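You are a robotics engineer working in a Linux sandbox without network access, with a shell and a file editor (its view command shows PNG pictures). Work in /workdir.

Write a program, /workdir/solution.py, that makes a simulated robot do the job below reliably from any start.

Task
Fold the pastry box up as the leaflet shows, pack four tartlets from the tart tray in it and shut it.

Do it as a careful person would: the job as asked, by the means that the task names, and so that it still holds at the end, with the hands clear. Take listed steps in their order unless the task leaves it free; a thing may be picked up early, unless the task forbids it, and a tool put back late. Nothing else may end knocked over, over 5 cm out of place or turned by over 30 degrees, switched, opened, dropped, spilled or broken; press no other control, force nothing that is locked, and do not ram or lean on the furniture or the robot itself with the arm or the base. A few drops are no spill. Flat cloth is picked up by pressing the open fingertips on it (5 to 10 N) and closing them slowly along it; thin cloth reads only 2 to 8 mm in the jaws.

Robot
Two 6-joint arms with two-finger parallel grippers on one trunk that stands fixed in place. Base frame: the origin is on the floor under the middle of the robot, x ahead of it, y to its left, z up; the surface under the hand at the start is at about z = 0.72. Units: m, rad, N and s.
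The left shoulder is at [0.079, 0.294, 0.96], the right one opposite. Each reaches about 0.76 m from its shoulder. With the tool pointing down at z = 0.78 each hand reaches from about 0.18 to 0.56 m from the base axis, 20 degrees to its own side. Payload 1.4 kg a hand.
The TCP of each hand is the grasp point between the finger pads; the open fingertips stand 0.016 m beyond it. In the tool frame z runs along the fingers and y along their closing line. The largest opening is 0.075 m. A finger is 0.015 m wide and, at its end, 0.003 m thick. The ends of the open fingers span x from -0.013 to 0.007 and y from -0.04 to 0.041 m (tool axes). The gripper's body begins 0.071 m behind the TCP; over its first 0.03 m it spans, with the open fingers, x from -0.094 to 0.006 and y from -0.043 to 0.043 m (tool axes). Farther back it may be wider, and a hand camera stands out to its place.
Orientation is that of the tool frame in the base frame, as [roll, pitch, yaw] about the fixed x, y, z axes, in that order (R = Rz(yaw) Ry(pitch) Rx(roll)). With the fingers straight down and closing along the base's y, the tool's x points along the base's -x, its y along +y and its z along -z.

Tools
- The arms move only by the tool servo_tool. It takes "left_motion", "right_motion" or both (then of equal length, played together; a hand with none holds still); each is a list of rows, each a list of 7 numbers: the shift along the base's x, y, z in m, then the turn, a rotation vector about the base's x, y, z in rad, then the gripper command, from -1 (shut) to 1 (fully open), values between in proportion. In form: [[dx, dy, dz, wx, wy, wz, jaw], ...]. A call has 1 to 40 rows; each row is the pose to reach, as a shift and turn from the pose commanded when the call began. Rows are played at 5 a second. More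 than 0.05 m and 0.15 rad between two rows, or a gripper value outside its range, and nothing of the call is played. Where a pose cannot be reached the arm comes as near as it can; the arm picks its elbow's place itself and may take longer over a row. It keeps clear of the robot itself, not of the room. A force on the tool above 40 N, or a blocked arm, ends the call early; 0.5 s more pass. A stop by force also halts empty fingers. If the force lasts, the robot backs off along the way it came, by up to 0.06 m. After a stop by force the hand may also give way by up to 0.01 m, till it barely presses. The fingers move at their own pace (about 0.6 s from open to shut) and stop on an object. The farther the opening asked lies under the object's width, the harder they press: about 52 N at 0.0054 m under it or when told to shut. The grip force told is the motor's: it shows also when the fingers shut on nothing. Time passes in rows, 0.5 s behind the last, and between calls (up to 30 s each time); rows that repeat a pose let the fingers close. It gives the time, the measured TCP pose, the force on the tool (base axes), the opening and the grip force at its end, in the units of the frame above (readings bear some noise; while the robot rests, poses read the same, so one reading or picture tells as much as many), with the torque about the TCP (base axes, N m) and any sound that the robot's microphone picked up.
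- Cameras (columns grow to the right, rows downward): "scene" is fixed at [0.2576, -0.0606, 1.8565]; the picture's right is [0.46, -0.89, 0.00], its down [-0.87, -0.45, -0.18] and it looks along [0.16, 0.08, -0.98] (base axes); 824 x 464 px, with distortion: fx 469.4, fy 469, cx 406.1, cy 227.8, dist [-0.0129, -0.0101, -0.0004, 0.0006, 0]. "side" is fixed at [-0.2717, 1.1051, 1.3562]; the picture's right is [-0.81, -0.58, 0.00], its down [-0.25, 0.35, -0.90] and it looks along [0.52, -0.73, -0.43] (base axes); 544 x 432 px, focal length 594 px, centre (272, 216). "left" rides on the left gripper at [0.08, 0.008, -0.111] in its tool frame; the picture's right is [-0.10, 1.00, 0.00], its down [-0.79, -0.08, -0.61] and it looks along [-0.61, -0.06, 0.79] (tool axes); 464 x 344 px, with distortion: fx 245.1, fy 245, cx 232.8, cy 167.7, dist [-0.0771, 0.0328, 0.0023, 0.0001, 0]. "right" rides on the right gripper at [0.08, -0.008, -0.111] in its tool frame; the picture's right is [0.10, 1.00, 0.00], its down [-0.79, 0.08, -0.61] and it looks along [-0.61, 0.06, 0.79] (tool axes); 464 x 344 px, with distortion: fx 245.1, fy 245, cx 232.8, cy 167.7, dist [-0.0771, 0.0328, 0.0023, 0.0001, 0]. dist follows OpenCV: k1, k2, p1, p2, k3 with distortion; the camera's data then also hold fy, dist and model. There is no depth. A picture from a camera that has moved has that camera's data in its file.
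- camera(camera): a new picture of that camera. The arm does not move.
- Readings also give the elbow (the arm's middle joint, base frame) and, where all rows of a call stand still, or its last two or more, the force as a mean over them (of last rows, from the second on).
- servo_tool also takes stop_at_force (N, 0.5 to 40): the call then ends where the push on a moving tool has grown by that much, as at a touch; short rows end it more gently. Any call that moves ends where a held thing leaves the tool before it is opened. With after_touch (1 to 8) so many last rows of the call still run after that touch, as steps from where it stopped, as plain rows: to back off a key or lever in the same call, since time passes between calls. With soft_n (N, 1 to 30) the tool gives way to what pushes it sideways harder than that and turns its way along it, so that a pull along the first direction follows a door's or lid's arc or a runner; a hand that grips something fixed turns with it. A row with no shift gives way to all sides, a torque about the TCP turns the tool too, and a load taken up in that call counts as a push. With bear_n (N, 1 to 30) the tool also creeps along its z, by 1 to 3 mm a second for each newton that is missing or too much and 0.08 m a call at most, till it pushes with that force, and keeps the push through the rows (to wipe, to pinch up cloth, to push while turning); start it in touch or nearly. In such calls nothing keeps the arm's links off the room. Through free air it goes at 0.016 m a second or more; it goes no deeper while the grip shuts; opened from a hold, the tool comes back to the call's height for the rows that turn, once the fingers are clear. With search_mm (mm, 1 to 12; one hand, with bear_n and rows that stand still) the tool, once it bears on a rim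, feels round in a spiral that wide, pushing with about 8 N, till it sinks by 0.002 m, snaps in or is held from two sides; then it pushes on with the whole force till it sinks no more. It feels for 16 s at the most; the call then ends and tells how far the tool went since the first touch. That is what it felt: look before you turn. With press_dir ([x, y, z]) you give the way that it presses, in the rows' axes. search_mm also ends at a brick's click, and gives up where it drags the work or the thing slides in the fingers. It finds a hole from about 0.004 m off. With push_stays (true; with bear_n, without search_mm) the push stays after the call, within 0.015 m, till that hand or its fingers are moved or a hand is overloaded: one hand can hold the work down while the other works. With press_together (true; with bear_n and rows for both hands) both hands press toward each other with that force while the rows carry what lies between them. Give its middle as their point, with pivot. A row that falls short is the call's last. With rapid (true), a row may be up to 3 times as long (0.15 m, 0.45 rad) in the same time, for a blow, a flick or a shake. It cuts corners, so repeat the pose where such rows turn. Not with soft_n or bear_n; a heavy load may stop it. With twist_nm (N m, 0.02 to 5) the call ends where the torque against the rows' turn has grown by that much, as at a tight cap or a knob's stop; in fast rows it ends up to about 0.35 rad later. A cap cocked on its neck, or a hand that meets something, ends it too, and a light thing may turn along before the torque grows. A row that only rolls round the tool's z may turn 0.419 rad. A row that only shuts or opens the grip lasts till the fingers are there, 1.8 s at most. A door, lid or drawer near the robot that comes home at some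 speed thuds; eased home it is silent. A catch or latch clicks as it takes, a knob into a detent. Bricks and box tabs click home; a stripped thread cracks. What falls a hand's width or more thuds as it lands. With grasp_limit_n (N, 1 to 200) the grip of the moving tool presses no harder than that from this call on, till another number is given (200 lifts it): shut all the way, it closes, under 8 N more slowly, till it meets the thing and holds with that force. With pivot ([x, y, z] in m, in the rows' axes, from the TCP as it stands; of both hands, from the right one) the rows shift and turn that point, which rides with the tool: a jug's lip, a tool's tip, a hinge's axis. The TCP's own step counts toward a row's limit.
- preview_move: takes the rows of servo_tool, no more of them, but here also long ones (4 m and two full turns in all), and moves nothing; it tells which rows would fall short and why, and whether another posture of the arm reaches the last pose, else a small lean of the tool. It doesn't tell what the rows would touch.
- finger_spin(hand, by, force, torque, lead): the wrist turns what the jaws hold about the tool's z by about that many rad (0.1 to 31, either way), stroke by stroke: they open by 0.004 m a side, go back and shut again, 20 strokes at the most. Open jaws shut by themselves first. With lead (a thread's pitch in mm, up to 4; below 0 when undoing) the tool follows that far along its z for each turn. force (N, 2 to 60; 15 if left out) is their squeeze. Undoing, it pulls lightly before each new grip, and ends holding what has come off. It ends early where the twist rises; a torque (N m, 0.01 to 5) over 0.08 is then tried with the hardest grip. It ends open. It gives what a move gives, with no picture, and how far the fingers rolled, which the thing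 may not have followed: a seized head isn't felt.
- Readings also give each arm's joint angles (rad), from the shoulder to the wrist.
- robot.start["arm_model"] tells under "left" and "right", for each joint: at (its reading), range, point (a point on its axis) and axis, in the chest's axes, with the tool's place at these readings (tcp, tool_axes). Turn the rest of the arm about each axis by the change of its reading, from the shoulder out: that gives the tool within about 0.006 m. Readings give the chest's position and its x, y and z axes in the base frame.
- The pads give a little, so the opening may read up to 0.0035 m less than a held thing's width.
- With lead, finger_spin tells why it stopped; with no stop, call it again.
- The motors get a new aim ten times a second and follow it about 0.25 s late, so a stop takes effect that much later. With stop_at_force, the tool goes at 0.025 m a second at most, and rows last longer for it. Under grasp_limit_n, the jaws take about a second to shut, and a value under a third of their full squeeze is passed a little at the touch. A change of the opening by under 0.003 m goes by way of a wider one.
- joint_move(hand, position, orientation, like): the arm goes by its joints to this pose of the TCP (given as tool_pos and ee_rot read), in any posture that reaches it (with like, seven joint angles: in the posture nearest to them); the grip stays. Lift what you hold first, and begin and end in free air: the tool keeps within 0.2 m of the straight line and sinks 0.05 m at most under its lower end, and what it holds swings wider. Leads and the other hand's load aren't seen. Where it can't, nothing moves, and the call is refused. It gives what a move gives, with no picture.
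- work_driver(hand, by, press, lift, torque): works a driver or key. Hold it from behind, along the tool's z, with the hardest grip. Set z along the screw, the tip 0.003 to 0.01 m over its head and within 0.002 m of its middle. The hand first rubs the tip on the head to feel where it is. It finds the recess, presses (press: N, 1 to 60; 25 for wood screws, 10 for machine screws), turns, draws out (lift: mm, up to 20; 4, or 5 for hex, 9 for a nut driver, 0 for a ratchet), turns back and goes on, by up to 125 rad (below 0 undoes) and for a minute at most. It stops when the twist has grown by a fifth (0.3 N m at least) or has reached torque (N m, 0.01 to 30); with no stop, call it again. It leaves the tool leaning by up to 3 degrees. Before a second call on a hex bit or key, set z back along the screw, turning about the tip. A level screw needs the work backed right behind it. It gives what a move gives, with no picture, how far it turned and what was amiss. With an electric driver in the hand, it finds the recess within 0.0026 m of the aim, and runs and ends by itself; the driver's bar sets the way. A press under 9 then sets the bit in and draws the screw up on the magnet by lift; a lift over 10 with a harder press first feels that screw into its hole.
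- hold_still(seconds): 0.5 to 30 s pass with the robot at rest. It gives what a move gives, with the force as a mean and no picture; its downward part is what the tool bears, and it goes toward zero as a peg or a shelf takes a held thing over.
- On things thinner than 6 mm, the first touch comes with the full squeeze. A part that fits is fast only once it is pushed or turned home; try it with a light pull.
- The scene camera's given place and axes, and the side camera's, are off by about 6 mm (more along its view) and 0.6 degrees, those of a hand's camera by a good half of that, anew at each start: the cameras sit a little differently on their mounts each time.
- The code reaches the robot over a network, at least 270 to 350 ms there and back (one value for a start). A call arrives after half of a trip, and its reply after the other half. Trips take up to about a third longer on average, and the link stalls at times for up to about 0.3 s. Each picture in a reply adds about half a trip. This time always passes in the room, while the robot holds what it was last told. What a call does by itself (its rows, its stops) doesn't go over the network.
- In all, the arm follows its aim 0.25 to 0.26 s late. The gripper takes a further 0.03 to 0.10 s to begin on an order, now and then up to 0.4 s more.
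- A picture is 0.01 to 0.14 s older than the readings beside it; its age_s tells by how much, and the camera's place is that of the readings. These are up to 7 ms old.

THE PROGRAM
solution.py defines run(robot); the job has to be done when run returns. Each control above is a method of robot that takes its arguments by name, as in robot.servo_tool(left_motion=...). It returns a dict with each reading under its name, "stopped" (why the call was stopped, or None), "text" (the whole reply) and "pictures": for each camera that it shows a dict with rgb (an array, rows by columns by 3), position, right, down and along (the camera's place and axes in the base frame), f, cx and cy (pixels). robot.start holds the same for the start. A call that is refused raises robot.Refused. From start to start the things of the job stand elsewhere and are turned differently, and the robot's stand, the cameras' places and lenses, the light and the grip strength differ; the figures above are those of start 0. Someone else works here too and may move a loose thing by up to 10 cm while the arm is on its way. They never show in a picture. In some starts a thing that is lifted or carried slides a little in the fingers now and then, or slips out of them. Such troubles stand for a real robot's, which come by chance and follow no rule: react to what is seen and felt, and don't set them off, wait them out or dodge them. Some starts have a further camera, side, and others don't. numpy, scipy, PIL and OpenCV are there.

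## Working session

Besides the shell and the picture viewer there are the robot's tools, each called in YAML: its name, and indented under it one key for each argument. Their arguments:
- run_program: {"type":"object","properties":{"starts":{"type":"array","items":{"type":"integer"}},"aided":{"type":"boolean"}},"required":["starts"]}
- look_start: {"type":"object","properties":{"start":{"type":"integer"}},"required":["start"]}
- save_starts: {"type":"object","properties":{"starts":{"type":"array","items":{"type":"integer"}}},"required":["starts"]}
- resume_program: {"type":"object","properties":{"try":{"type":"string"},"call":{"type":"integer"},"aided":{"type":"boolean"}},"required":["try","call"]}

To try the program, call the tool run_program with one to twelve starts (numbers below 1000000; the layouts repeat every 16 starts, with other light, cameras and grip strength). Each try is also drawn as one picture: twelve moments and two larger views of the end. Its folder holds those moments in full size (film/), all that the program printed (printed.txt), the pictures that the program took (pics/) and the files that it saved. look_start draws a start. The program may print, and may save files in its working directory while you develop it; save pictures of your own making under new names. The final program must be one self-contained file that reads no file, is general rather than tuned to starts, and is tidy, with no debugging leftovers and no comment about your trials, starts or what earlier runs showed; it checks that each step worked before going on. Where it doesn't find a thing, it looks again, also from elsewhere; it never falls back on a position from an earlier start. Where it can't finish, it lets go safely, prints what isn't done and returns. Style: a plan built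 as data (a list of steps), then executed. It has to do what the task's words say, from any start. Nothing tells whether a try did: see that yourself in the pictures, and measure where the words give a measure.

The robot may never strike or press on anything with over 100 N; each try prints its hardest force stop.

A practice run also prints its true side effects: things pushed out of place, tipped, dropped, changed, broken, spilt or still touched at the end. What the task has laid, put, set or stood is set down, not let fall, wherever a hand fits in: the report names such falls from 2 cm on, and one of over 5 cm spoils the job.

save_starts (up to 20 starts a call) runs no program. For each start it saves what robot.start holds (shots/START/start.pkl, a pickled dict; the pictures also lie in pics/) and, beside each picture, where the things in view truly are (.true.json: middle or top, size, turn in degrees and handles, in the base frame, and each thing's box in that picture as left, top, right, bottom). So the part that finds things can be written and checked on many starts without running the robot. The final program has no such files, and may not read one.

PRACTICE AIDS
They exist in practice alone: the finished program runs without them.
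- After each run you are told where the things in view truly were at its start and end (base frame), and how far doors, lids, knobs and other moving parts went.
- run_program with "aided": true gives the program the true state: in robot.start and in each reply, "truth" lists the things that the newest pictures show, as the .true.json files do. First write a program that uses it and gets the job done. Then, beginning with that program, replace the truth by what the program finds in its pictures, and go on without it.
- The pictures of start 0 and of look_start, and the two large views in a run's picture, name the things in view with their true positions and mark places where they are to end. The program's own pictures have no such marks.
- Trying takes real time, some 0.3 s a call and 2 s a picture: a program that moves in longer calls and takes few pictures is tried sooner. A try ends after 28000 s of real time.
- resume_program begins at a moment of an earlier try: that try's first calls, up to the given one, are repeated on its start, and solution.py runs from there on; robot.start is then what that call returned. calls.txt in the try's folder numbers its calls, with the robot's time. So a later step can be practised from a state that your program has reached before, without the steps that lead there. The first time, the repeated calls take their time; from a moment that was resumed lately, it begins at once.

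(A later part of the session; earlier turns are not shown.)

```bash
cd /workdir && awk '/== step 21/{f=1} f' runs/103_start57/all.txt | sed -E 's/ (RBE|LBE|RS|LS|RFE|LFE|FW|WT|IW|RW|LW)-?[0-9]+//g; s/(-?[0-9]+)\.[0-9]( |$)/\1 /g; s/ +/ /g' | head -75 | cut -c1-125 | grep -v -E '^choose right [0-9]+ slack|over|around'; grep -E "^2[56][0-9] aim" runs/103_start57/all.txt | head -5 | cut -c1-150
```

```text
== step 21 bring_to_tray [] call 470 t1091 | box -3 8 1 y0 t0 BW41 
472 see 0.74 | box 6 -2 1 y0 t0 BW41 
tartlets [] ['685 -201', '612 -227', '536 -236', '463 -262']
choose 311 -289 33 37 40 40 0 0 3 6
476 tart 317 -282 was 311 -289 true 315 -286 13 t0 | r 311 -289 71 F -7 -1 1 w74 | box 6 -2 1 y0 t0 TUCK58 
482 gripped 314 -278 13 t0 | r 323 -279 15 F 1 -0 1 w50 g8 | box 6 -2 1 y0 t0 TUCK58 
 !! 486 stopped in row 7 (right hand): the held thing left the tool; the commanded pose is now the
489 down -7 42 12 t0 | r 35 43 15 F -0 -0 4 w2 g9 | box -52 64 1 y-39 t0 BW38 
490 left -28 43 12 t0 | r 24 22 46 F 1 0 -1 w63 | box -64 72 1 y-40 t0 BW37 
492 see 0.00 | box -64 72 1 y-40 t0 BW37 
 !! 492 pack four tartlets failed: the box is not where it was
494 found 0.92 scene 307 160 -40 | box 3 5 1 y0 t0 LID-1 TUCK58 
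choose left 0 slack 41
496 see 0.80 | box 1 4 1 y-0 t0 BW37 
choose left left 0 slack 24
498 see 0.86 | box 1 2 1 y-1 t0 BW37 
499 dragged | l 114 -5 17 F -5 -0 14 w69 | box 107 -15 1 y0 t0 BW37 
501 see 0.91 | box 3 3 1 y-0 t0 BW37 
504 see 0.82 | box 5 5 1 y0 t0 BW37 
tartlets ['53 1'] ['613 -227', '537 -236', '464 -261']
choose 378 -90 -33 37 25 25 0 45 6 6
510 tart 376 -85 was 378 -90 true 379 -84 13 t0 | r 379 -89 68 F -0 -1 2 w75 | box 5 5 1 y0 t0 
516 gripped 375 -81 13 t0 | r 378 -81 15 F -0 -0 1 w52 g6 | box 5 5 1 y0 t0 
524 down -25 43 12 t0 | r -36 41 13 F -1 -6 7 w51 g6 | box 4 6 1 y0 t0 BW37 LID-1 
525 left -27 41 12 t0 | r -33 29 45 F 1 -2 -2 w64 | box 3 4 1 y0 t0 BW37 
527 see 0.89 | box 4 4 1 y0 t0 BW37 
tartlets ['54 1', '-30 38'] ['537 -236', '464 -261']
choose 326 -143 -33 -29 0 0 75 -45 5 5
533 tart 320 -146 was 326 -143 true 327 -137 13 t0 | r 327 -140 68 F 3 4 1 w75 | box 4 4 1 y0 t0 
539 gripped 324 -138 13 t0 | r 321 -148 12 F -1 -1 0 w52 g6 | box 4 4 1 y0 t0 
546 down -33 -24 12 t0 | r -35 -31 11 F 0 -4 6 w52 g6 | box 4 4 1 y0 t0 BW37 
547 left -35 -22 12 t0 | r -32 -34 51 F -0 -6 1 w64 | box 2 6 1 y0 t0 BW37 
549 see 0.79 | box 4 5 1 y1 t0 BW37 
tartlets ['53 1', '-30 38', '-37 -27'] ['464 -261']
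choose 289 -208 27 49 20 20 0 45 6 -4
555 tart 286 -205 was 289 -208 true 291 -202 13 t0 | r 290 -205 64 F 1 1 1 w74 | box 4 5 1 y1 t0 
561 gripped 287 -199 13 t0 | r 288 -204 14 F -0 -0 1 w51 g5 | box 4 5 1 y1 t0 
569 down 33 52 12 t0 | r 26 51 13 F -0 -4 6 w52 g6 | box 4 5 1 y1 t0 BW37 LID-1 
570 left 32 51 12 t0 | r 25 43 45 F -1 -5 -0 w64 | box 5 8 1 y-0 t0 BW37 LID-1 
572 see 0.84 | box 6 3 1 y0 t0 BW37 
tartlets ['28 45', '54 -2', '-37 34', '-35 -37'] []
== step 22 pack [4] call 587 t1349 | box 6 3 1 y0 t0 BW37 
choose right 150 38 0 slack -2
589 see 0.86 | box -4 4 1 y0 t0 BW37 
 !! 590 stopped in row 5 (right hand): the force on the tool passed its limit at 40 N (the reading
 !! 591 stopped in row 1 (right hand): the force on the tool passed its limit at 40 N (the reading
 !! 594 stopped in row 11 (right hand): the force on the tool passed its limit at 43 N (the readin
594 propped | r -1 -90 17 F 0 -1 1 w0 | box -5 19 1 y0 t0 BW37 
choose left 180 30 slack -22
 !! 594 shut the lid failed: the box is out of reach
597 found 0.97 scene 388 97 -40 | box 2 3 1 y0 t0 TUCK58 
choose left 0 slack 33
257 aim -126 7 has 0 -126 10 | r -1.0 -103.2 30.8 F -1 -5 7 w61.8 | box 4 -4 1 y-0 t0 RS74 LS85 RFE80 LFE78 RBE81 LBE80 FW23 WT55 IW1 
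261 aim -108 22 has 1 -109 18 | r -0.8 -85.9 39.1 F 2 -2 -4 w62.0 | box 4 -4 1 y-0 t0 RS74 LS84 RFE80 LFE79 RBE81 LBE80 FW42 WT55 IW1 
265 aim -92 31 has -1 -99 17 | r -2.1 -76.5 37.9 F 1 -8 -1 w63.0 g4 | box 3 -3 1 y-0 t0 RS74 LS83 RFE80 LFE80 RBE81 LBE80 FW49 WT55 IW1 
```

```bash
cd /workdir; for n in 5 8 2 13; do echo "--- $n"; tail -n 25 m_$n.txt; done; ps aux | grep mock | head
```

```text
--- 5
choose left 26 58 -1 42 slack 2
choose left 45 58 -1 70 slack 3
choose left 0 slack 44
== step 5 raise_side ['LS', 'LBE'] call 89 t0
choose left 147 76 -1 15 0 slack 4
== step 6 bend ['RS', 14, 12] call 98 t0
choose left 141 76 1 -30 0 slack 4
== step 7 bend ['LS', 14, 12] call 108 t0
choose right 180 30 38 slack 20
choose left -160 0 slack 6
== step 8 fold_ear ['left', 'LBE', 80] call 123 t0
choose left -120 10 slack 5
== step 9 fold_ear ['left', 'RBE', 80] call 134 t0
choose left 180 30 -74 slack 20
choose right 160 30 slack 4
== step 10 fold_ear ['right', 'LFE', 78] call 150 t0
choose right -80 30 slack 6
== step 11 fold_ear ['right', 'RFE', 76] call 161 t0
choose left 64 LS 1 0 0 slack 3
== step 12 tip_over ['FW'] call 173 t0
choose left 125 20 0 -15 1 slack 5
choose left 194 30 -73 slack 20
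choose right 180 10 slack 8
== step 13 roll_front [] call 205 t0
start 5 calls 137 rows 1170
--- 8
choose left 0 58 -1 25 slack 6
choose left 31 66 -1 56 slack 2
choose left 0 slack 43
== step 5 raise_side ['LS', 'LBE'] call 85 t0
choose left 147 84 -1 15 0 slack 4
== step 6 bend ['RS', 14, 12] call 94 t0
choose left 141 76 1 -45 -40 slack 3
== step 7 bend ['LS', 14, 12] call 104 t0
choose right 180 30 38 slack 20
choose left -160 0 slack 6
== step 8 fold_ear ['left', 'LBE', 80] call 119 t0
choose left -120 10 slack 5
== step 9 fold_ear ['left', 'RBE', 80] call 130 t0
choose left 180 30 -74 slack 20
choose right 160 30 slack 4
== step 10 fold_ear ['right', 'LFE', 78] call 146 t0
choose right -80 30 slack 6
== step 11 fold_ear ['right', 'RFE', 76] call 157 t0
choose left 64 LS 1 0 0 slack 3
== step 12 tip_over ['FW'] call 169 t0
choose left 125 20 0 -15 1 slack 5
choose left 194 30 -73 slack 20
choose right 180 10 slack 5
== step 13 roll_front [] call 201 t0
start 8 calls 134 rows 1147
--- 2
choose left 0 58 -1 25 slack 6
choose left 31 58 -1 56 slack 13
choose left 0 slack 44
== step 5 raise_side ['LS', 'LBE'] call 89 t0
choose left 147 84 -1 15 0 slack 4
== step 6 bend ['RS', 14, 12] call 98 t0
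choose left 141 76 1 -45 -40 slack 3
== step 7 bend ['LS', 14, 12] call 108 t0
choose right 180 30 36 slack 15
choose left -160 0 slack 6
== step 8 fold_ear ['left', 'LBE', 80] call 123 t0
choose left -120 10 slack 5
== step 9 fold_ear ['left', 'RBE', 80] call 134 t0
choose left 180 30 -78 slack 20
choose right 260 10 slack 2
== step 10 fold_ear ['right', 'LFE', 78] call 150 t0
choose right -80 30 slack 6
== step 11 fold_ear ['right', 'RFE', 76] call 161 t0
choose left 64 LS 1 0 0 slack 5
== step 12 tip_over ['FW'] call 173 t0
choose left 125 20 0 -15 1 slack 5
choose left 194 30 -75 slack 20
choose right 180 20 slack 4
== step 13 roll_front [] call 205 t0
start 2 calls 137 rows 1145
--- 13
choose left 0 58 -1 25 slack 6
choose left 31 66 -1 56 slack 2
choose left 0 slack 43
== step 5 raise_side ['LS', 'LBE'] call 107 t0
choose left 147 84 -1 15 0 slack 4
== step 6 bend ['RS', 14, 12] call 116 t0
choose left 141 76 1 -45 -40 slack 3
== step 7 bend ['LS', 14, 12] call 126 t0
choose right 180 30 38 slack 20
choose left -160 0 slack 6
== step 8 fold_ear ['left', 'LBE', 80] call 141 t0
choose left -120 10 slack 5
== step 9 fold_ear ['left', 'RBE', 80] call 152 t0
choose left 180 30 -74 slack 20
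choose right 160 30 slack 4
== step 10 fold_ear ['right', 'LFE', 78] call 168 t0
choose right -80 30 slack 6
== step 11 fold_ear ['right', 'RFE', 76] call 179 t0
choose left 64 LS 1 0 0 slack 3
== step 12 tip_over ['FW'] call 191 t0
choose left 125 20 0 -15 1 slack 5
choose left 194 30 -73 slack 20
choose right 180 10 slack 8
== step 13 roll_front [] call 223 t0
start 13 calls 152 rows 1256
agent    11334  0.0  0.0   4320  2688 ?        S    00:09   0:00 grep mock
```

```bash
cd /workdir; sed -n 1,420p steps.py
```

```text
from core import *
from dev import dbg, aid, f0, keepview, true_tart, begin, finished  # DEV


# ------------------------------------------------------------------ the job

KEPT, KEPT_HELD = 0.5, 0.57  # the share of a bend that a crease keeps: at once, and after some seconds
PARKS = {"left": tool([250, 520, 940], 205), "right": tool([250, -520, 940], 155)}
PADS = np.array([-3.0, 0.0, 6.0])
SLOTS = np.array([(x, y) for x in (-33, 33) for y in (-29, 37)])
TRAY = np.array(symmetric([(160, -50), (160, 50)]), float)
LOOKOUTS = {"left": [(380, 200), (420, 0), (380, 400)], "right": [(370, -300), (560, -260), (560, -80), (370, -100)]}
TUCKING = [(20, 2, 42, 0, (2.5, 1)), (20, -5.5, 42, 0, (3, 1)), (16, 2, 17, 0, (3.1, 5)), (14, -4, 18, 6, (8, 0.5)),
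           (5.5, -4, 18, 6, (8, 1)), (5.5, 6, 18, 6, (0, 0.5)), (4, 9, 3, 0, (0, 4)), (0, 12, -5, 0, (0, 5))]
SPAN = 33  # the opening at which one finger is behind the front wall and the other well on the inner wall
LOCKED = {"RS": 88, "LS": 88, "RFE": 89, "LFE": 89, "FW": 89, "WT": 82, "IW": 97}
UNLOCKED = [[dict(zip(("FW", "WT", "IW"), angles)) for angles in guesses]
            for guesses in ([(54, 50, 15), (54, 50, 55), (50, 25, 30)], [(50, 20, 15), (50, 5, 0), (25, 55, 0)])]
SHUT_FINGERS = np.r_[finger_points(1, 0), finger_points(-1, 0)]


def kept(peak):
    """The angle to which a crease springs back after it was held at a peak."""
    return 0.66 * max(0, peak - 17)


def other(hand):
    return HANDS[hand == "left"]


def as_leg(leg):
    return Leg(*leg) if isinstance(leg, tuple) else Leg(leg)


def grip(frames, panel, point, back, flip):
    """The tool pose that holds a panel with its fingertips at a point; back is the way from there to the wrist."""
    T = shift(*point, CARD / 2)
    T[:3, 1], T[:3, 2] = (0, 0, flip), (-cos(back), -sin(back), 0)
    T[:3, 0] = np.cross(T[:3, 1], T[:3, 2])
    return frames[NAMES.index(panel)] @ T @ shift(*-finger(0, 0))


def touch(frames, panel, pose, points, gap=0.0):
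    """A tool pose, moved out till some of its points just touch a panel's outer face, and then by a gap."""
    k = NAMES.index(panel)
    out, up = -frames[k, :3, 2], -pose[:3, 2]
    out = unit(out - min(0, out @ up) * up)
    steps = np.arange(-15, 60, 0.5)
    local = apply(inverse(frames[k]), apply(pose, points) + steps[:, None, None] * out)
    within = ((beyond(OUTLINES[k], local) < 0) & (local[..., 2] > 0)).any(1)
    return shift(*(steps[within].max(initial=-15) + gap) * out) @ pose


class Job(Cell):
    """The steps of the job."""

    holder = None  # the hand that holds the box down
    tray = None  # the tray's pose
    target = None  # the place where the box is meant to be
    outward = 0.0  # how much farther out the blank has to lie while it is flat, to stay on the bench
    relocated = False  # whether the box was searched for anew before this try
    curled = False  # whether the wall top is bent enough for the inner wall to be tipped over
    packed = loose = ()  # the tartlets in the box, and where the others lie in the room

    def move(self, speed=150, **paths):
        """A stop makes both arms go slack, so a hand that holds the box down presses again after one."""
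        done = super().move(speed, **paths)
        if not done and self.holder and self.holder not in paths:
            super().move(80, **{self.holder: [self.goal[self.holder]]})
        return done

    def frames(self, **angles):
        return panel_frames([angles.get(name, self.belief[name]) for name in CREASES])

    def holder_gap(self, hand, pose):
        """How far a hand at a pose in the room is from the other one, if that is holding the box."""
        if self.holder != other(hand):
            return np.inf
        return arm_gap(hull(hand, pose), hull(self.holder, self.belief.true(self.holder, self.reading(self.holder))))

    def slack(self, hand, path, least=-np.inf):
        """The least margin along a path: to the ends of the arm's range, the trunk, the bench, the tray and the other hand."""
        margins = []
        for leg in map(as_leg, path):
            pose, aim = self.belief.box() @ leg.pose, self.command(hand, leg)
            balls = hull(hand, pose)[:-10]
            above = balls[:, 2] - TABLE - 6
            if self.tray is not None:
                above = np.minimum(above, np.maximum(above - 22, beyond(TRAY, apply(inverse(self.tray), balls))))
            margins += [margin(hand, self.belief.read(hand, pose)), margin(hand, aim), trunk_gap(hull(hand, aim)) / 2,
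                        (above - RADII[:-10]).min() / 2, self.holder_gap(hand, pose) / 2 - 5]
            if min(margins) < least:
                break
        return min(margins)

    def choose(self, path, options, enough=6, gap=None, place=None):
        """The first option (a hand and more arguments of path) that is well in reach, else the best one.

        With a place, the path begins where the box is, and is run after the box was carried there.
        """
        most, best, now = -np.inf, None, self.belief
        then = copy.deepcopy(now)
        if place is not None:
            then.expect("box", place, 1)
        for option in options:
            self.belief = then
            slack = self.slack(option[0], path(*option[1:]), most)
            if gap and slack > most:
                slack = min(slack, gap(*option) / 2)
            self.belief = now
            if place is not None and slack > most:
                slack = min(slack, self.slack(option[0], path(*option[1:])[:1]))
            if slack > most:
                most, best = slack, option
            if most >= enough:
                break
        print("choose", *(x if isinstance(x, str) else round(float(x)) for x in best), f"slack {most:.0f}")  # DEV
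        if most < -15:
            raise Failed("the box is out of reach")
        return best

    def travel(self, hand, pose, jaw=None, over=80.0, alone=True):
        """Go to a pose through the air, by the joints, with the fingertips above a height on the way."""
        box, over = self.belief.box(), max(over, self.height() + 15)
        if alone and not self.holder:
            self.park(other(hand))

        def raised(T):
            return shift(z=max(0, over - apply(T, [finger(side, self.jaw[hand]) for side in (1, -1)])[:, 2].min())) @ T

        def in_range(T):
            return np.clip(joints(hand, self.belief.read(hand, box @ T))[0], JOINT_LOW + [4, 4, 25, 4, 4, 4], JOINT_HIGH - 4)

        def posed(q):
            return inverse(box) @ self.belief.true(hand, links(hand, q)[-1])

        def clear(q):
            q = in_range(raised(posed(q)))
            for _ in range(20):
                if self.holder_gap(hand, box @ posed(q)) < 20:
                    q[0] += 2 if hand == "left" else -2
            return posed(q)
        for _ in range(3):
            q0, q1 = (in_range(raised(T)) for T in (self.pose(hand), pose))
            way = [clear(q0 + part * (q1 - q0)) for part in np.linspace(0, 1, 2 + int(abs(q1 - q0).max() / 20))]
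            self.trim[hand] *= 0
            done = self.move(220, **{hand: [*way[:-1], (way[-1], jaw), pose]}, grasp_limit_n=200)
            if not done and np.linalg.norm((self.pose(hand) - pose)[:2, 3]) < 30:
                self.move(**{hand: [(pose, jaw), pose]})
            if np.linalg.norm(self.lag(hand)[:3]) < 20 and np.linalg.norm(self.lag(hand)[3:]) < 8:
                return
            dbg(self, f"short {f0(self.lag(hand))} q {f0(joints(hand, self.reading(hand))[0])} want {f0(q1)}", hand)  # DEV
            self.aim[hand] = self.reading(hand)
        raise Failed(f"the {hand} hand did not get to its place")

    def park(self, hand):
        if np.linalg.norm((self.reading(hand) - PARKS[hand])[:3, 3]) > 35:
            self.travel(hand, self.in_box(PARKS[hand]), 75, alone=False)

    def in_box(self, pose):
        return inverse(self.belief.box()) @ pose

    def inspect(self, hand, *guesses):
        """Look at the box from where a hand is. Each guess gives angles that creases may now have, the likeliest first."""
        self.belief.loosen("box", [2, 2, 1] if self.holder else [10, 10, 3])
        view, before, fits = self.view(hand), self.belief["box"][:2], []
        aid(self, view, guesses)  # DEV
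        for wide in (False, True):
            for k, guess in enumerate(guesses or [{}]):
                belief = copy.deepcopy(self.belief)
                for name, angle in guess.items():
                    belief.expect(name, angle, 15)
                fits.append((belief.see_box(view, wide) - 0.03 * (k > 0), belief))
            share, belief = max(fits, key=lambda fit: fit[0])
            if share > 0.7:
                break
        self.belief = belief if share >= 0.5 else fits[0][1]
        share += self.mock  # DEV
        dbg(self, f"see {share:.2f}", view=view, names=guesses[0] if guesses else ())  # DEV
        doubtful = share < 0.5 or np.linalg.norm(self.belief["box"][:2] - before) > 45
        if not self.holder and (share < 0.25 or doubtful and not self.relocated):
            raise Failed("the box is not where it was")

    def locate(self):
        """Search for the box: with the scene camera, or else with a hand's camera from above the bench."""
        self.let_go()
        for hand in HANDS:
            self.park(hand)
        for camera, at in [("scene", None), *(("left", at) for at in LOOKOUTS["left"])]:
            if at:
                self.hover(camera, self.in_box(standing(*at, 0))[:2, 3], 200)
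            view = self.view(camera)
            share, belief = self.belief.find_box(view)
            if self.mock: return  # DEV
            if share >= 0.5:
                self.belief = belief
                dbg(self, f"found {share:.2f} {camera} {f0(belief['box'])}", view=view)  # DEV
                return
            dbg(self, f"not found {share:.2f} {camera} {f0(belief['box'])}", view=view)  # DEV
        raise Failed("the box is not to be seen")

    def find_things(self):
        """Find the blank, and the tray by the row of tartlets on it."""
        self.locate()
        self.outward = np.clip(self.belief["box"][0] - 385, 0, 30)
        self.count_tartlets()
        if not self.loose:
            raise Failed("no tartlet is to be seen")
        along = np.linalg.svd(self.loose - np.mean(self.loose, 0))[2][0]
        self.tray = standing(*np.mean(self.loose, 0), np.degrees(np.arctan2(along[1], along[0])))

    def calibrate(self, hand):
        """Look at the flat blank from several sides, to learn how an arm and its camera are off."""
        self.locate()
        side, before, mounted, shares = 1 if hand == "left" else -1, copy.deepcopy(self.belief), False, []
        for k, (offset, turned) in enumerate([((0, 0, 150), 0), ((0, 60, 100), -55), ((0, -40, 90), 50), ((-20, 40, 50), -10)]):
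            at = self.belief.box()[:3, :3].T @ (np.array(offset) * [1, side, 1])

            def path(lean, nearer):
                bearing = self.bearing(hand, at)
                return [self.leaning(hand, at + nearer * np.array([cos(bearing), sin(bearing), 0]), bearing + side * turned, lean)]
            _, *how = self.choose(path, [(hand, lean, nearer) for nearer in (0, 40, -40, 80) for lean in (0, 10, 20, 30)])
            self.travel(hand, path(*how)[0], 75, over=50)
            view = self.view(hand)
            mounted = mounted or self.belief.see_fingers(view, self.opening(hand))
            shares.append(self.belief.see_box(view, wide=k < 2))
            dbg(self, f"cal {shares[-1]:.2f} {mounted}", hand, view=view)  # DEV
        self.park(hand)
        share, after = before.find_box(self.view("scene"))
        dbg(self, f"after {share:.2f} {f0(after['box'] - before['box'])}")  # DEV
        if self.mock: return  # DEV
        if np.median(shares) < 0.6 or (share >= 0.7 and np.linalg.norm((after.box() - before.box())[:2, 3]) > 10):
            self.belief = before
            raise Failed("the blank did not lie still")

    def off_tray(self, place, room=8, way=(0, 1, 0)):
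        """A place for the box, shifted one way till the box leaves some room to the tray."""
        place = np.array(place) + [self.outward * (self.belief["LS"] < 30), 0, 0]
        rim = on_panels(self.frames(), RIM_PANEL, RIM_POINT)
        for far in range(0, 120, 4):
            if beyond(TRAY, apply(inverse(self.tray) @ standing(*place + far * np.array(way)), rim)).min() > room:
                break
        return place + far * np.array(way)

    def slide(self, place):
        """Drag the box to a place; it keeps its turn. Returns whether it got there."""
        self.target = place
        for _ in range(4):
            if np.hypot(*(self.belief["box"] - place)[:2]) >= 25:
                self.drag(place)
        return np.hypot(*(self.belief["box"] - place)[:2]) < 25

    def place_blank(self, place):
        """Slide the blank to a place; one whose lid points the wrong way needs more room."""
        yaw = self.belief["box"][2]
        if not self.slide(self.off_tray((place[0], place[1] + 60 * (cos(yaw) < 0), yaw))):
            raise Failed("the blank does not slide")

    def drag(self, place):
        """Slide the box toward a place with two fingertips pressed on its bottom."""
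        def way():
            return self.in_box(standing(*place))[:3, 3]

        def path(hand, lean):
            start = self.leaning(hand, [0, 15, 2], 180 - self.belief["box"][2], lean)
            press, along = np.array([0, 0, -7]), way() / max(30, np.linalg.norm(way()))
            return [shift(z=12) @ start, start, (start, None, press)] + [
                (shift(*part * way()) @ start, None, press + 3 * along) for part in (0.1, 0.5, 1)]
        hand, *how = self.choose(path, [(hand, hand, lean) for hand in HANDS for lean in (0, 10, 20, 30)])
        self.travel(hand, shift(z=50) @ path(*how)[0], 70)
        self.inspect(hand)
        self.move(60, **{hand: path(*how)})
        dbg(self, "dragged", hand)  # DEV
        moved = self.belief.box()[:2, :2] @ (self.pose(hand) - path(*how)[1])[:2, 3]
        self.move(100, **{hand: [self.pose(hand), shift(z=70) @ self.pose(hand)]})
        self.belief.expect("box", self.belief["box"] + [*0.9 * moved, 0], [15, 15, 8])
        self.inspect(hand)

    def carry(self, hand, place):
        """Take the box, which a hand is clamping, to a place on the table."""
        self.target = place
        self.belief.expect("box", place, [6, 6, 4])
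        self.move(90, **{hand: [self.goal[hand]] * 2})

    def clearance(self, hand, pose, frames, names=NAMES):
        """How far the forearm and the hand's body are from the card."""
        box = self.belief.box()
        return (card_gap(box @ frames, hull(hand, box @ pose)[:-10], names) - RADII[:-10]).min()

    def bearing(self, hand, at):
        """The direction from a point of the box to a hand's shoulder."""
        way = apply(inverse(self.belief.box()), shoulder(hand))[:2] - np.array(at[:2])
        return np.degrees(np.arctan2(way[1], way[0]))

    def leaning(self, hand, at, heading, lean, aside=0.0):
        """A tool pose whose top leans toward its own shoulder, or by an angle aside of it."""
        way = self.bearing(hand, at) + aside
        return shift(*at) @ turn(-lean * sin(way), lean * cos(way)) @ tool([0, 0, 0], heading)

    def hinge(self, name, along=0.0):
        """A frame under a crease, on its parent: x points out over the flat flap, and y along the crease."""
        parent, point, axis, _ = PANELS[name]
        at = np.array(point) + along * np.abs(axis)
        return self.frames()[NAMES.index(parent)] @ shift(*at) @ turn(z=np.degrees(np.arctan2(axis[0], -axis[1])))

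    def hover(self, hand, at, height):
        """Bring a hand's camera over a point."""
        def path(lean):
            return [self.leaning(hand, [*at, height], self.bearing(hand, at), lean) @ shift(z=-max(0, lean - 20) * 3)]
        _, lean = self.choose(path, [(hand, lean) for lean in (0, 10, 20, 30, 40, -10, -20)],
                              gap=lambda _, lean: self.clearance(hand, path(lean)[0], self.frames()) - 10)
        self.travel(hand, path(lean)[0], 75, over=height - 30)

    def survey(self, hand, at, *guesses):
        """Look at the box from above a point of it."""
        rim = on_panels(self.frames(), RIM_PANEL, RIM_POINT)
        self.hover(hand, at, max(85, rim[abs(rim[:, 1] - at[1]) < 55, 2].max() + 35))
        self.inspect(hand, *guesses)

    def pinch_up(self, ear, speed=60, squeeze=16, top=48):
        """Raise a flat ear a little: one finger pins its crease, the other takes its end, and the hand rolls in."""
        length = np.ptp(np.array(PANELS[ear][3])[:, 1])

        def leg(x, z, lean, jaw, press, heading, pitch):
            inner = finger(-1 if heading == 90 else 1, jaw, -1.5)
            pose = shift(x, 0, z) @ turn(y=-lean) @ tool([0, 0, 0], heading, 0, pitch, inner)
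            return Leg(self.hinge(ear, 104 * np.sign(PANELS[ear][3][0][0])) @ pose, jaw, (0, 0, -press), inner)
        hand, *how = self.choose(
            lambda *how: [leg(0, 55, -3, 62, 0, *how), leg(0, 0, -3, 62, 20, *how), leg(2, 0, 48, 44, 12, *how)],
            [(hand, heading, pitch) for pitch in (0, 10, -10, 20, -20) for hand in HANDS for heading in (90, 270)])
        jaw = length + 10
        self.travel(hand, leg(-2, 55, -3, jaw, 0, *how).pose, jaw, over=50)
        self.inspect(hand)
        self.move(**{hand: [leg(-2, 12, -3, jaw, 0, *how)]})
        self.settle(hand)
        self.move(45, **{hand: [leg(-2, 3, -3, jaw, 0, *how), leg(-2, -1, -3, jaw, 20, *how)]})
        self.move(40, **{hand: [leg(0, -1, -3, length, 20, *how)._replace(jaw=0)] * 5}, grasp_limit_n=squeeze)
        dbg(self, "closed", hand)  # DEV
        self.move(speed, **{hand: [leg(-2, -1, lean, length, np.interp(lean, [25, 45], [20, 12]), *how)._replace(jaw=0) for lean in np.linspace(-3, top, 4)[1:]]})
        dbg(self, "rolled", hand)  # DEV
        self.move(200, **{hand: [leg(-3, 3, top, self.opening(hand) + 6, 0, *how), leg(-8, 8, top, 70, 0, *how)]}, grasp_limit_n=200)
        self.move(120, **{hand: [leg(-30, 35, 38, 75, 0, *how), leg(-30, 60, 0, 75, 0, *how)]})
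        self.inspect(hand, {ear: 23}, {ear: 0})

    def by_ear(self, ear, angle, flip, skew, bent=58):
        """The tool pose that holds an ear, bent up, while its side stands at an angle."""
        s, e = np.sign(PANELS[ear][3][1])
        frames = self.frames(**{ear: bent, PANELS[ear][0]: angle})
        return grip(frames, ear, (s * 100, e * 106), e * (90 - s * skew), flip) @ shift(-3, 0, 4)

    def clamp_ear(self, hand, ear, pose):
        e = np.sign(PANELS[ear][1][1])
        self.travel(hand, shift(0, e * 26, 35) @ pose, 40, over=45)
        self.inspect(hand)
        self.settle(hand)
        self.move(60, **{hand: [shift(0, e * 27, -2) @ pose, (shift(0, e * 6, -3) @ pose, 14), (pose, 0), pose]})
        dbg(self, "clamped", hand)  # DEV

    def release(self, hand):
        pose = self.goal[hand].pose
        self.move(100, **{hand: [(pose, 20), pose, pose @ shift(z=-45)]})

    def turn_round(self, ear, place):
        """Turn a blank that lies the wrong way round by about a quarter turn, its lid passing on the robot's side."""
        off = self.belief["box"][2] - place[2]

        def places(turned, aside):
            return np.linspace(self.belief["box"], (place[0] + 10, place[1] + aside, place[2] + off - np.clip(off, -turned, turned)), 5)

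        def held(bent, *how):
            return self.by_ear(ear, self.belief[PANELS[ear][0]], *how, bent)

        def path(turned, aside, *how):
            near = held(np.clip(self.belief[ear] + 34, 58, 82), *how)
            return [shift(0, 26, 35) @ near, near, *(self.in_box(standing(*at)) @ held(82, *how) for at in places(turned, aside))]
        hand, turned, aside, *how = self.choose(path, [
            (hand, turned, aside, flip, skew) for turned in (100, 85, 65) for aside in (0, -40) for skew in (0, 15, -15)
            for hand in HANDS for flip in (1, -1)])
        self.clamp_ear(hand, ear, path(turned, aside, *how)[1])
        if self.holds(hand):
            self.move(60, **{hand: [held(82, *how)]})
            for at in places(turned, aside)[1:]:
                self.carry(hand, at)
            dbg(self, "carried", hand)  # DEV
        self.release(hand)
        self.survey(hand, (0, 0), {ear: 40})

    def lever_up(self, side, ear, place, then):
        """Hold a side by its half-raised ear, take the blank to a place, and turn the side up against the table."""
        s, e = np.sign(PANELS[ear][3][1])

        def stroke(start, sweep, *how):
            return [self.by_ear(ear, angle, *how) for angle in np.linspace(start, start + sweep, 6)]

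        def options(start, hands, flips):
            return [(hand, start, sweep, flip, start + skew) for sweep in (74, 66, 58, 50, 42, 34) if start + sweep < 108
                    for skew in (15, 5, 25, 10, 20, 0, -10, -20) for hand in hands for flip in flips]
        hand, angle, sweep, flip, skew = self.choose(stroke, options(self.belief[side], HANDS, (1, -1)), 2, place=place)
        self.clamp_ear(hand, ear, self.by_ear(ear, angle, flip, skew))
        if self.holds(hand):
            self.carry(hand, place)
        for strokes in range(1, 5):
            if not self.holds(hand):
                break
            self.move(90, **{hand: stroke(angle, sweep, flip, skew)[1:]})
            self.wait(2)
            dbg(self, "turned", hand)  # DEV
            angle = 0.53 * (angle + sweep)
            back = self.by_ear(ear, angle, flip, skew)
            self.move(100, **{hand: [back]})
            if angle > 46 or strokes == 4:
                if self.holds(hand):
                    self.carry(hand, then)
                break
            _, _, sweep, _, skew = self.choose(stroke, options(angle, [hand], [flip]), 2)
            again = self.by_ear(ear, angle, flip, skew)
            self.move(100, **{hand: [(back, 9), back, again, again, (again, 0), again]})
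            dbg(self, "again", hand)  # DEV
        self.release(hand)
        self.survey(hand, (s * 70, e * 50), {side: angle, ear: 30})
```

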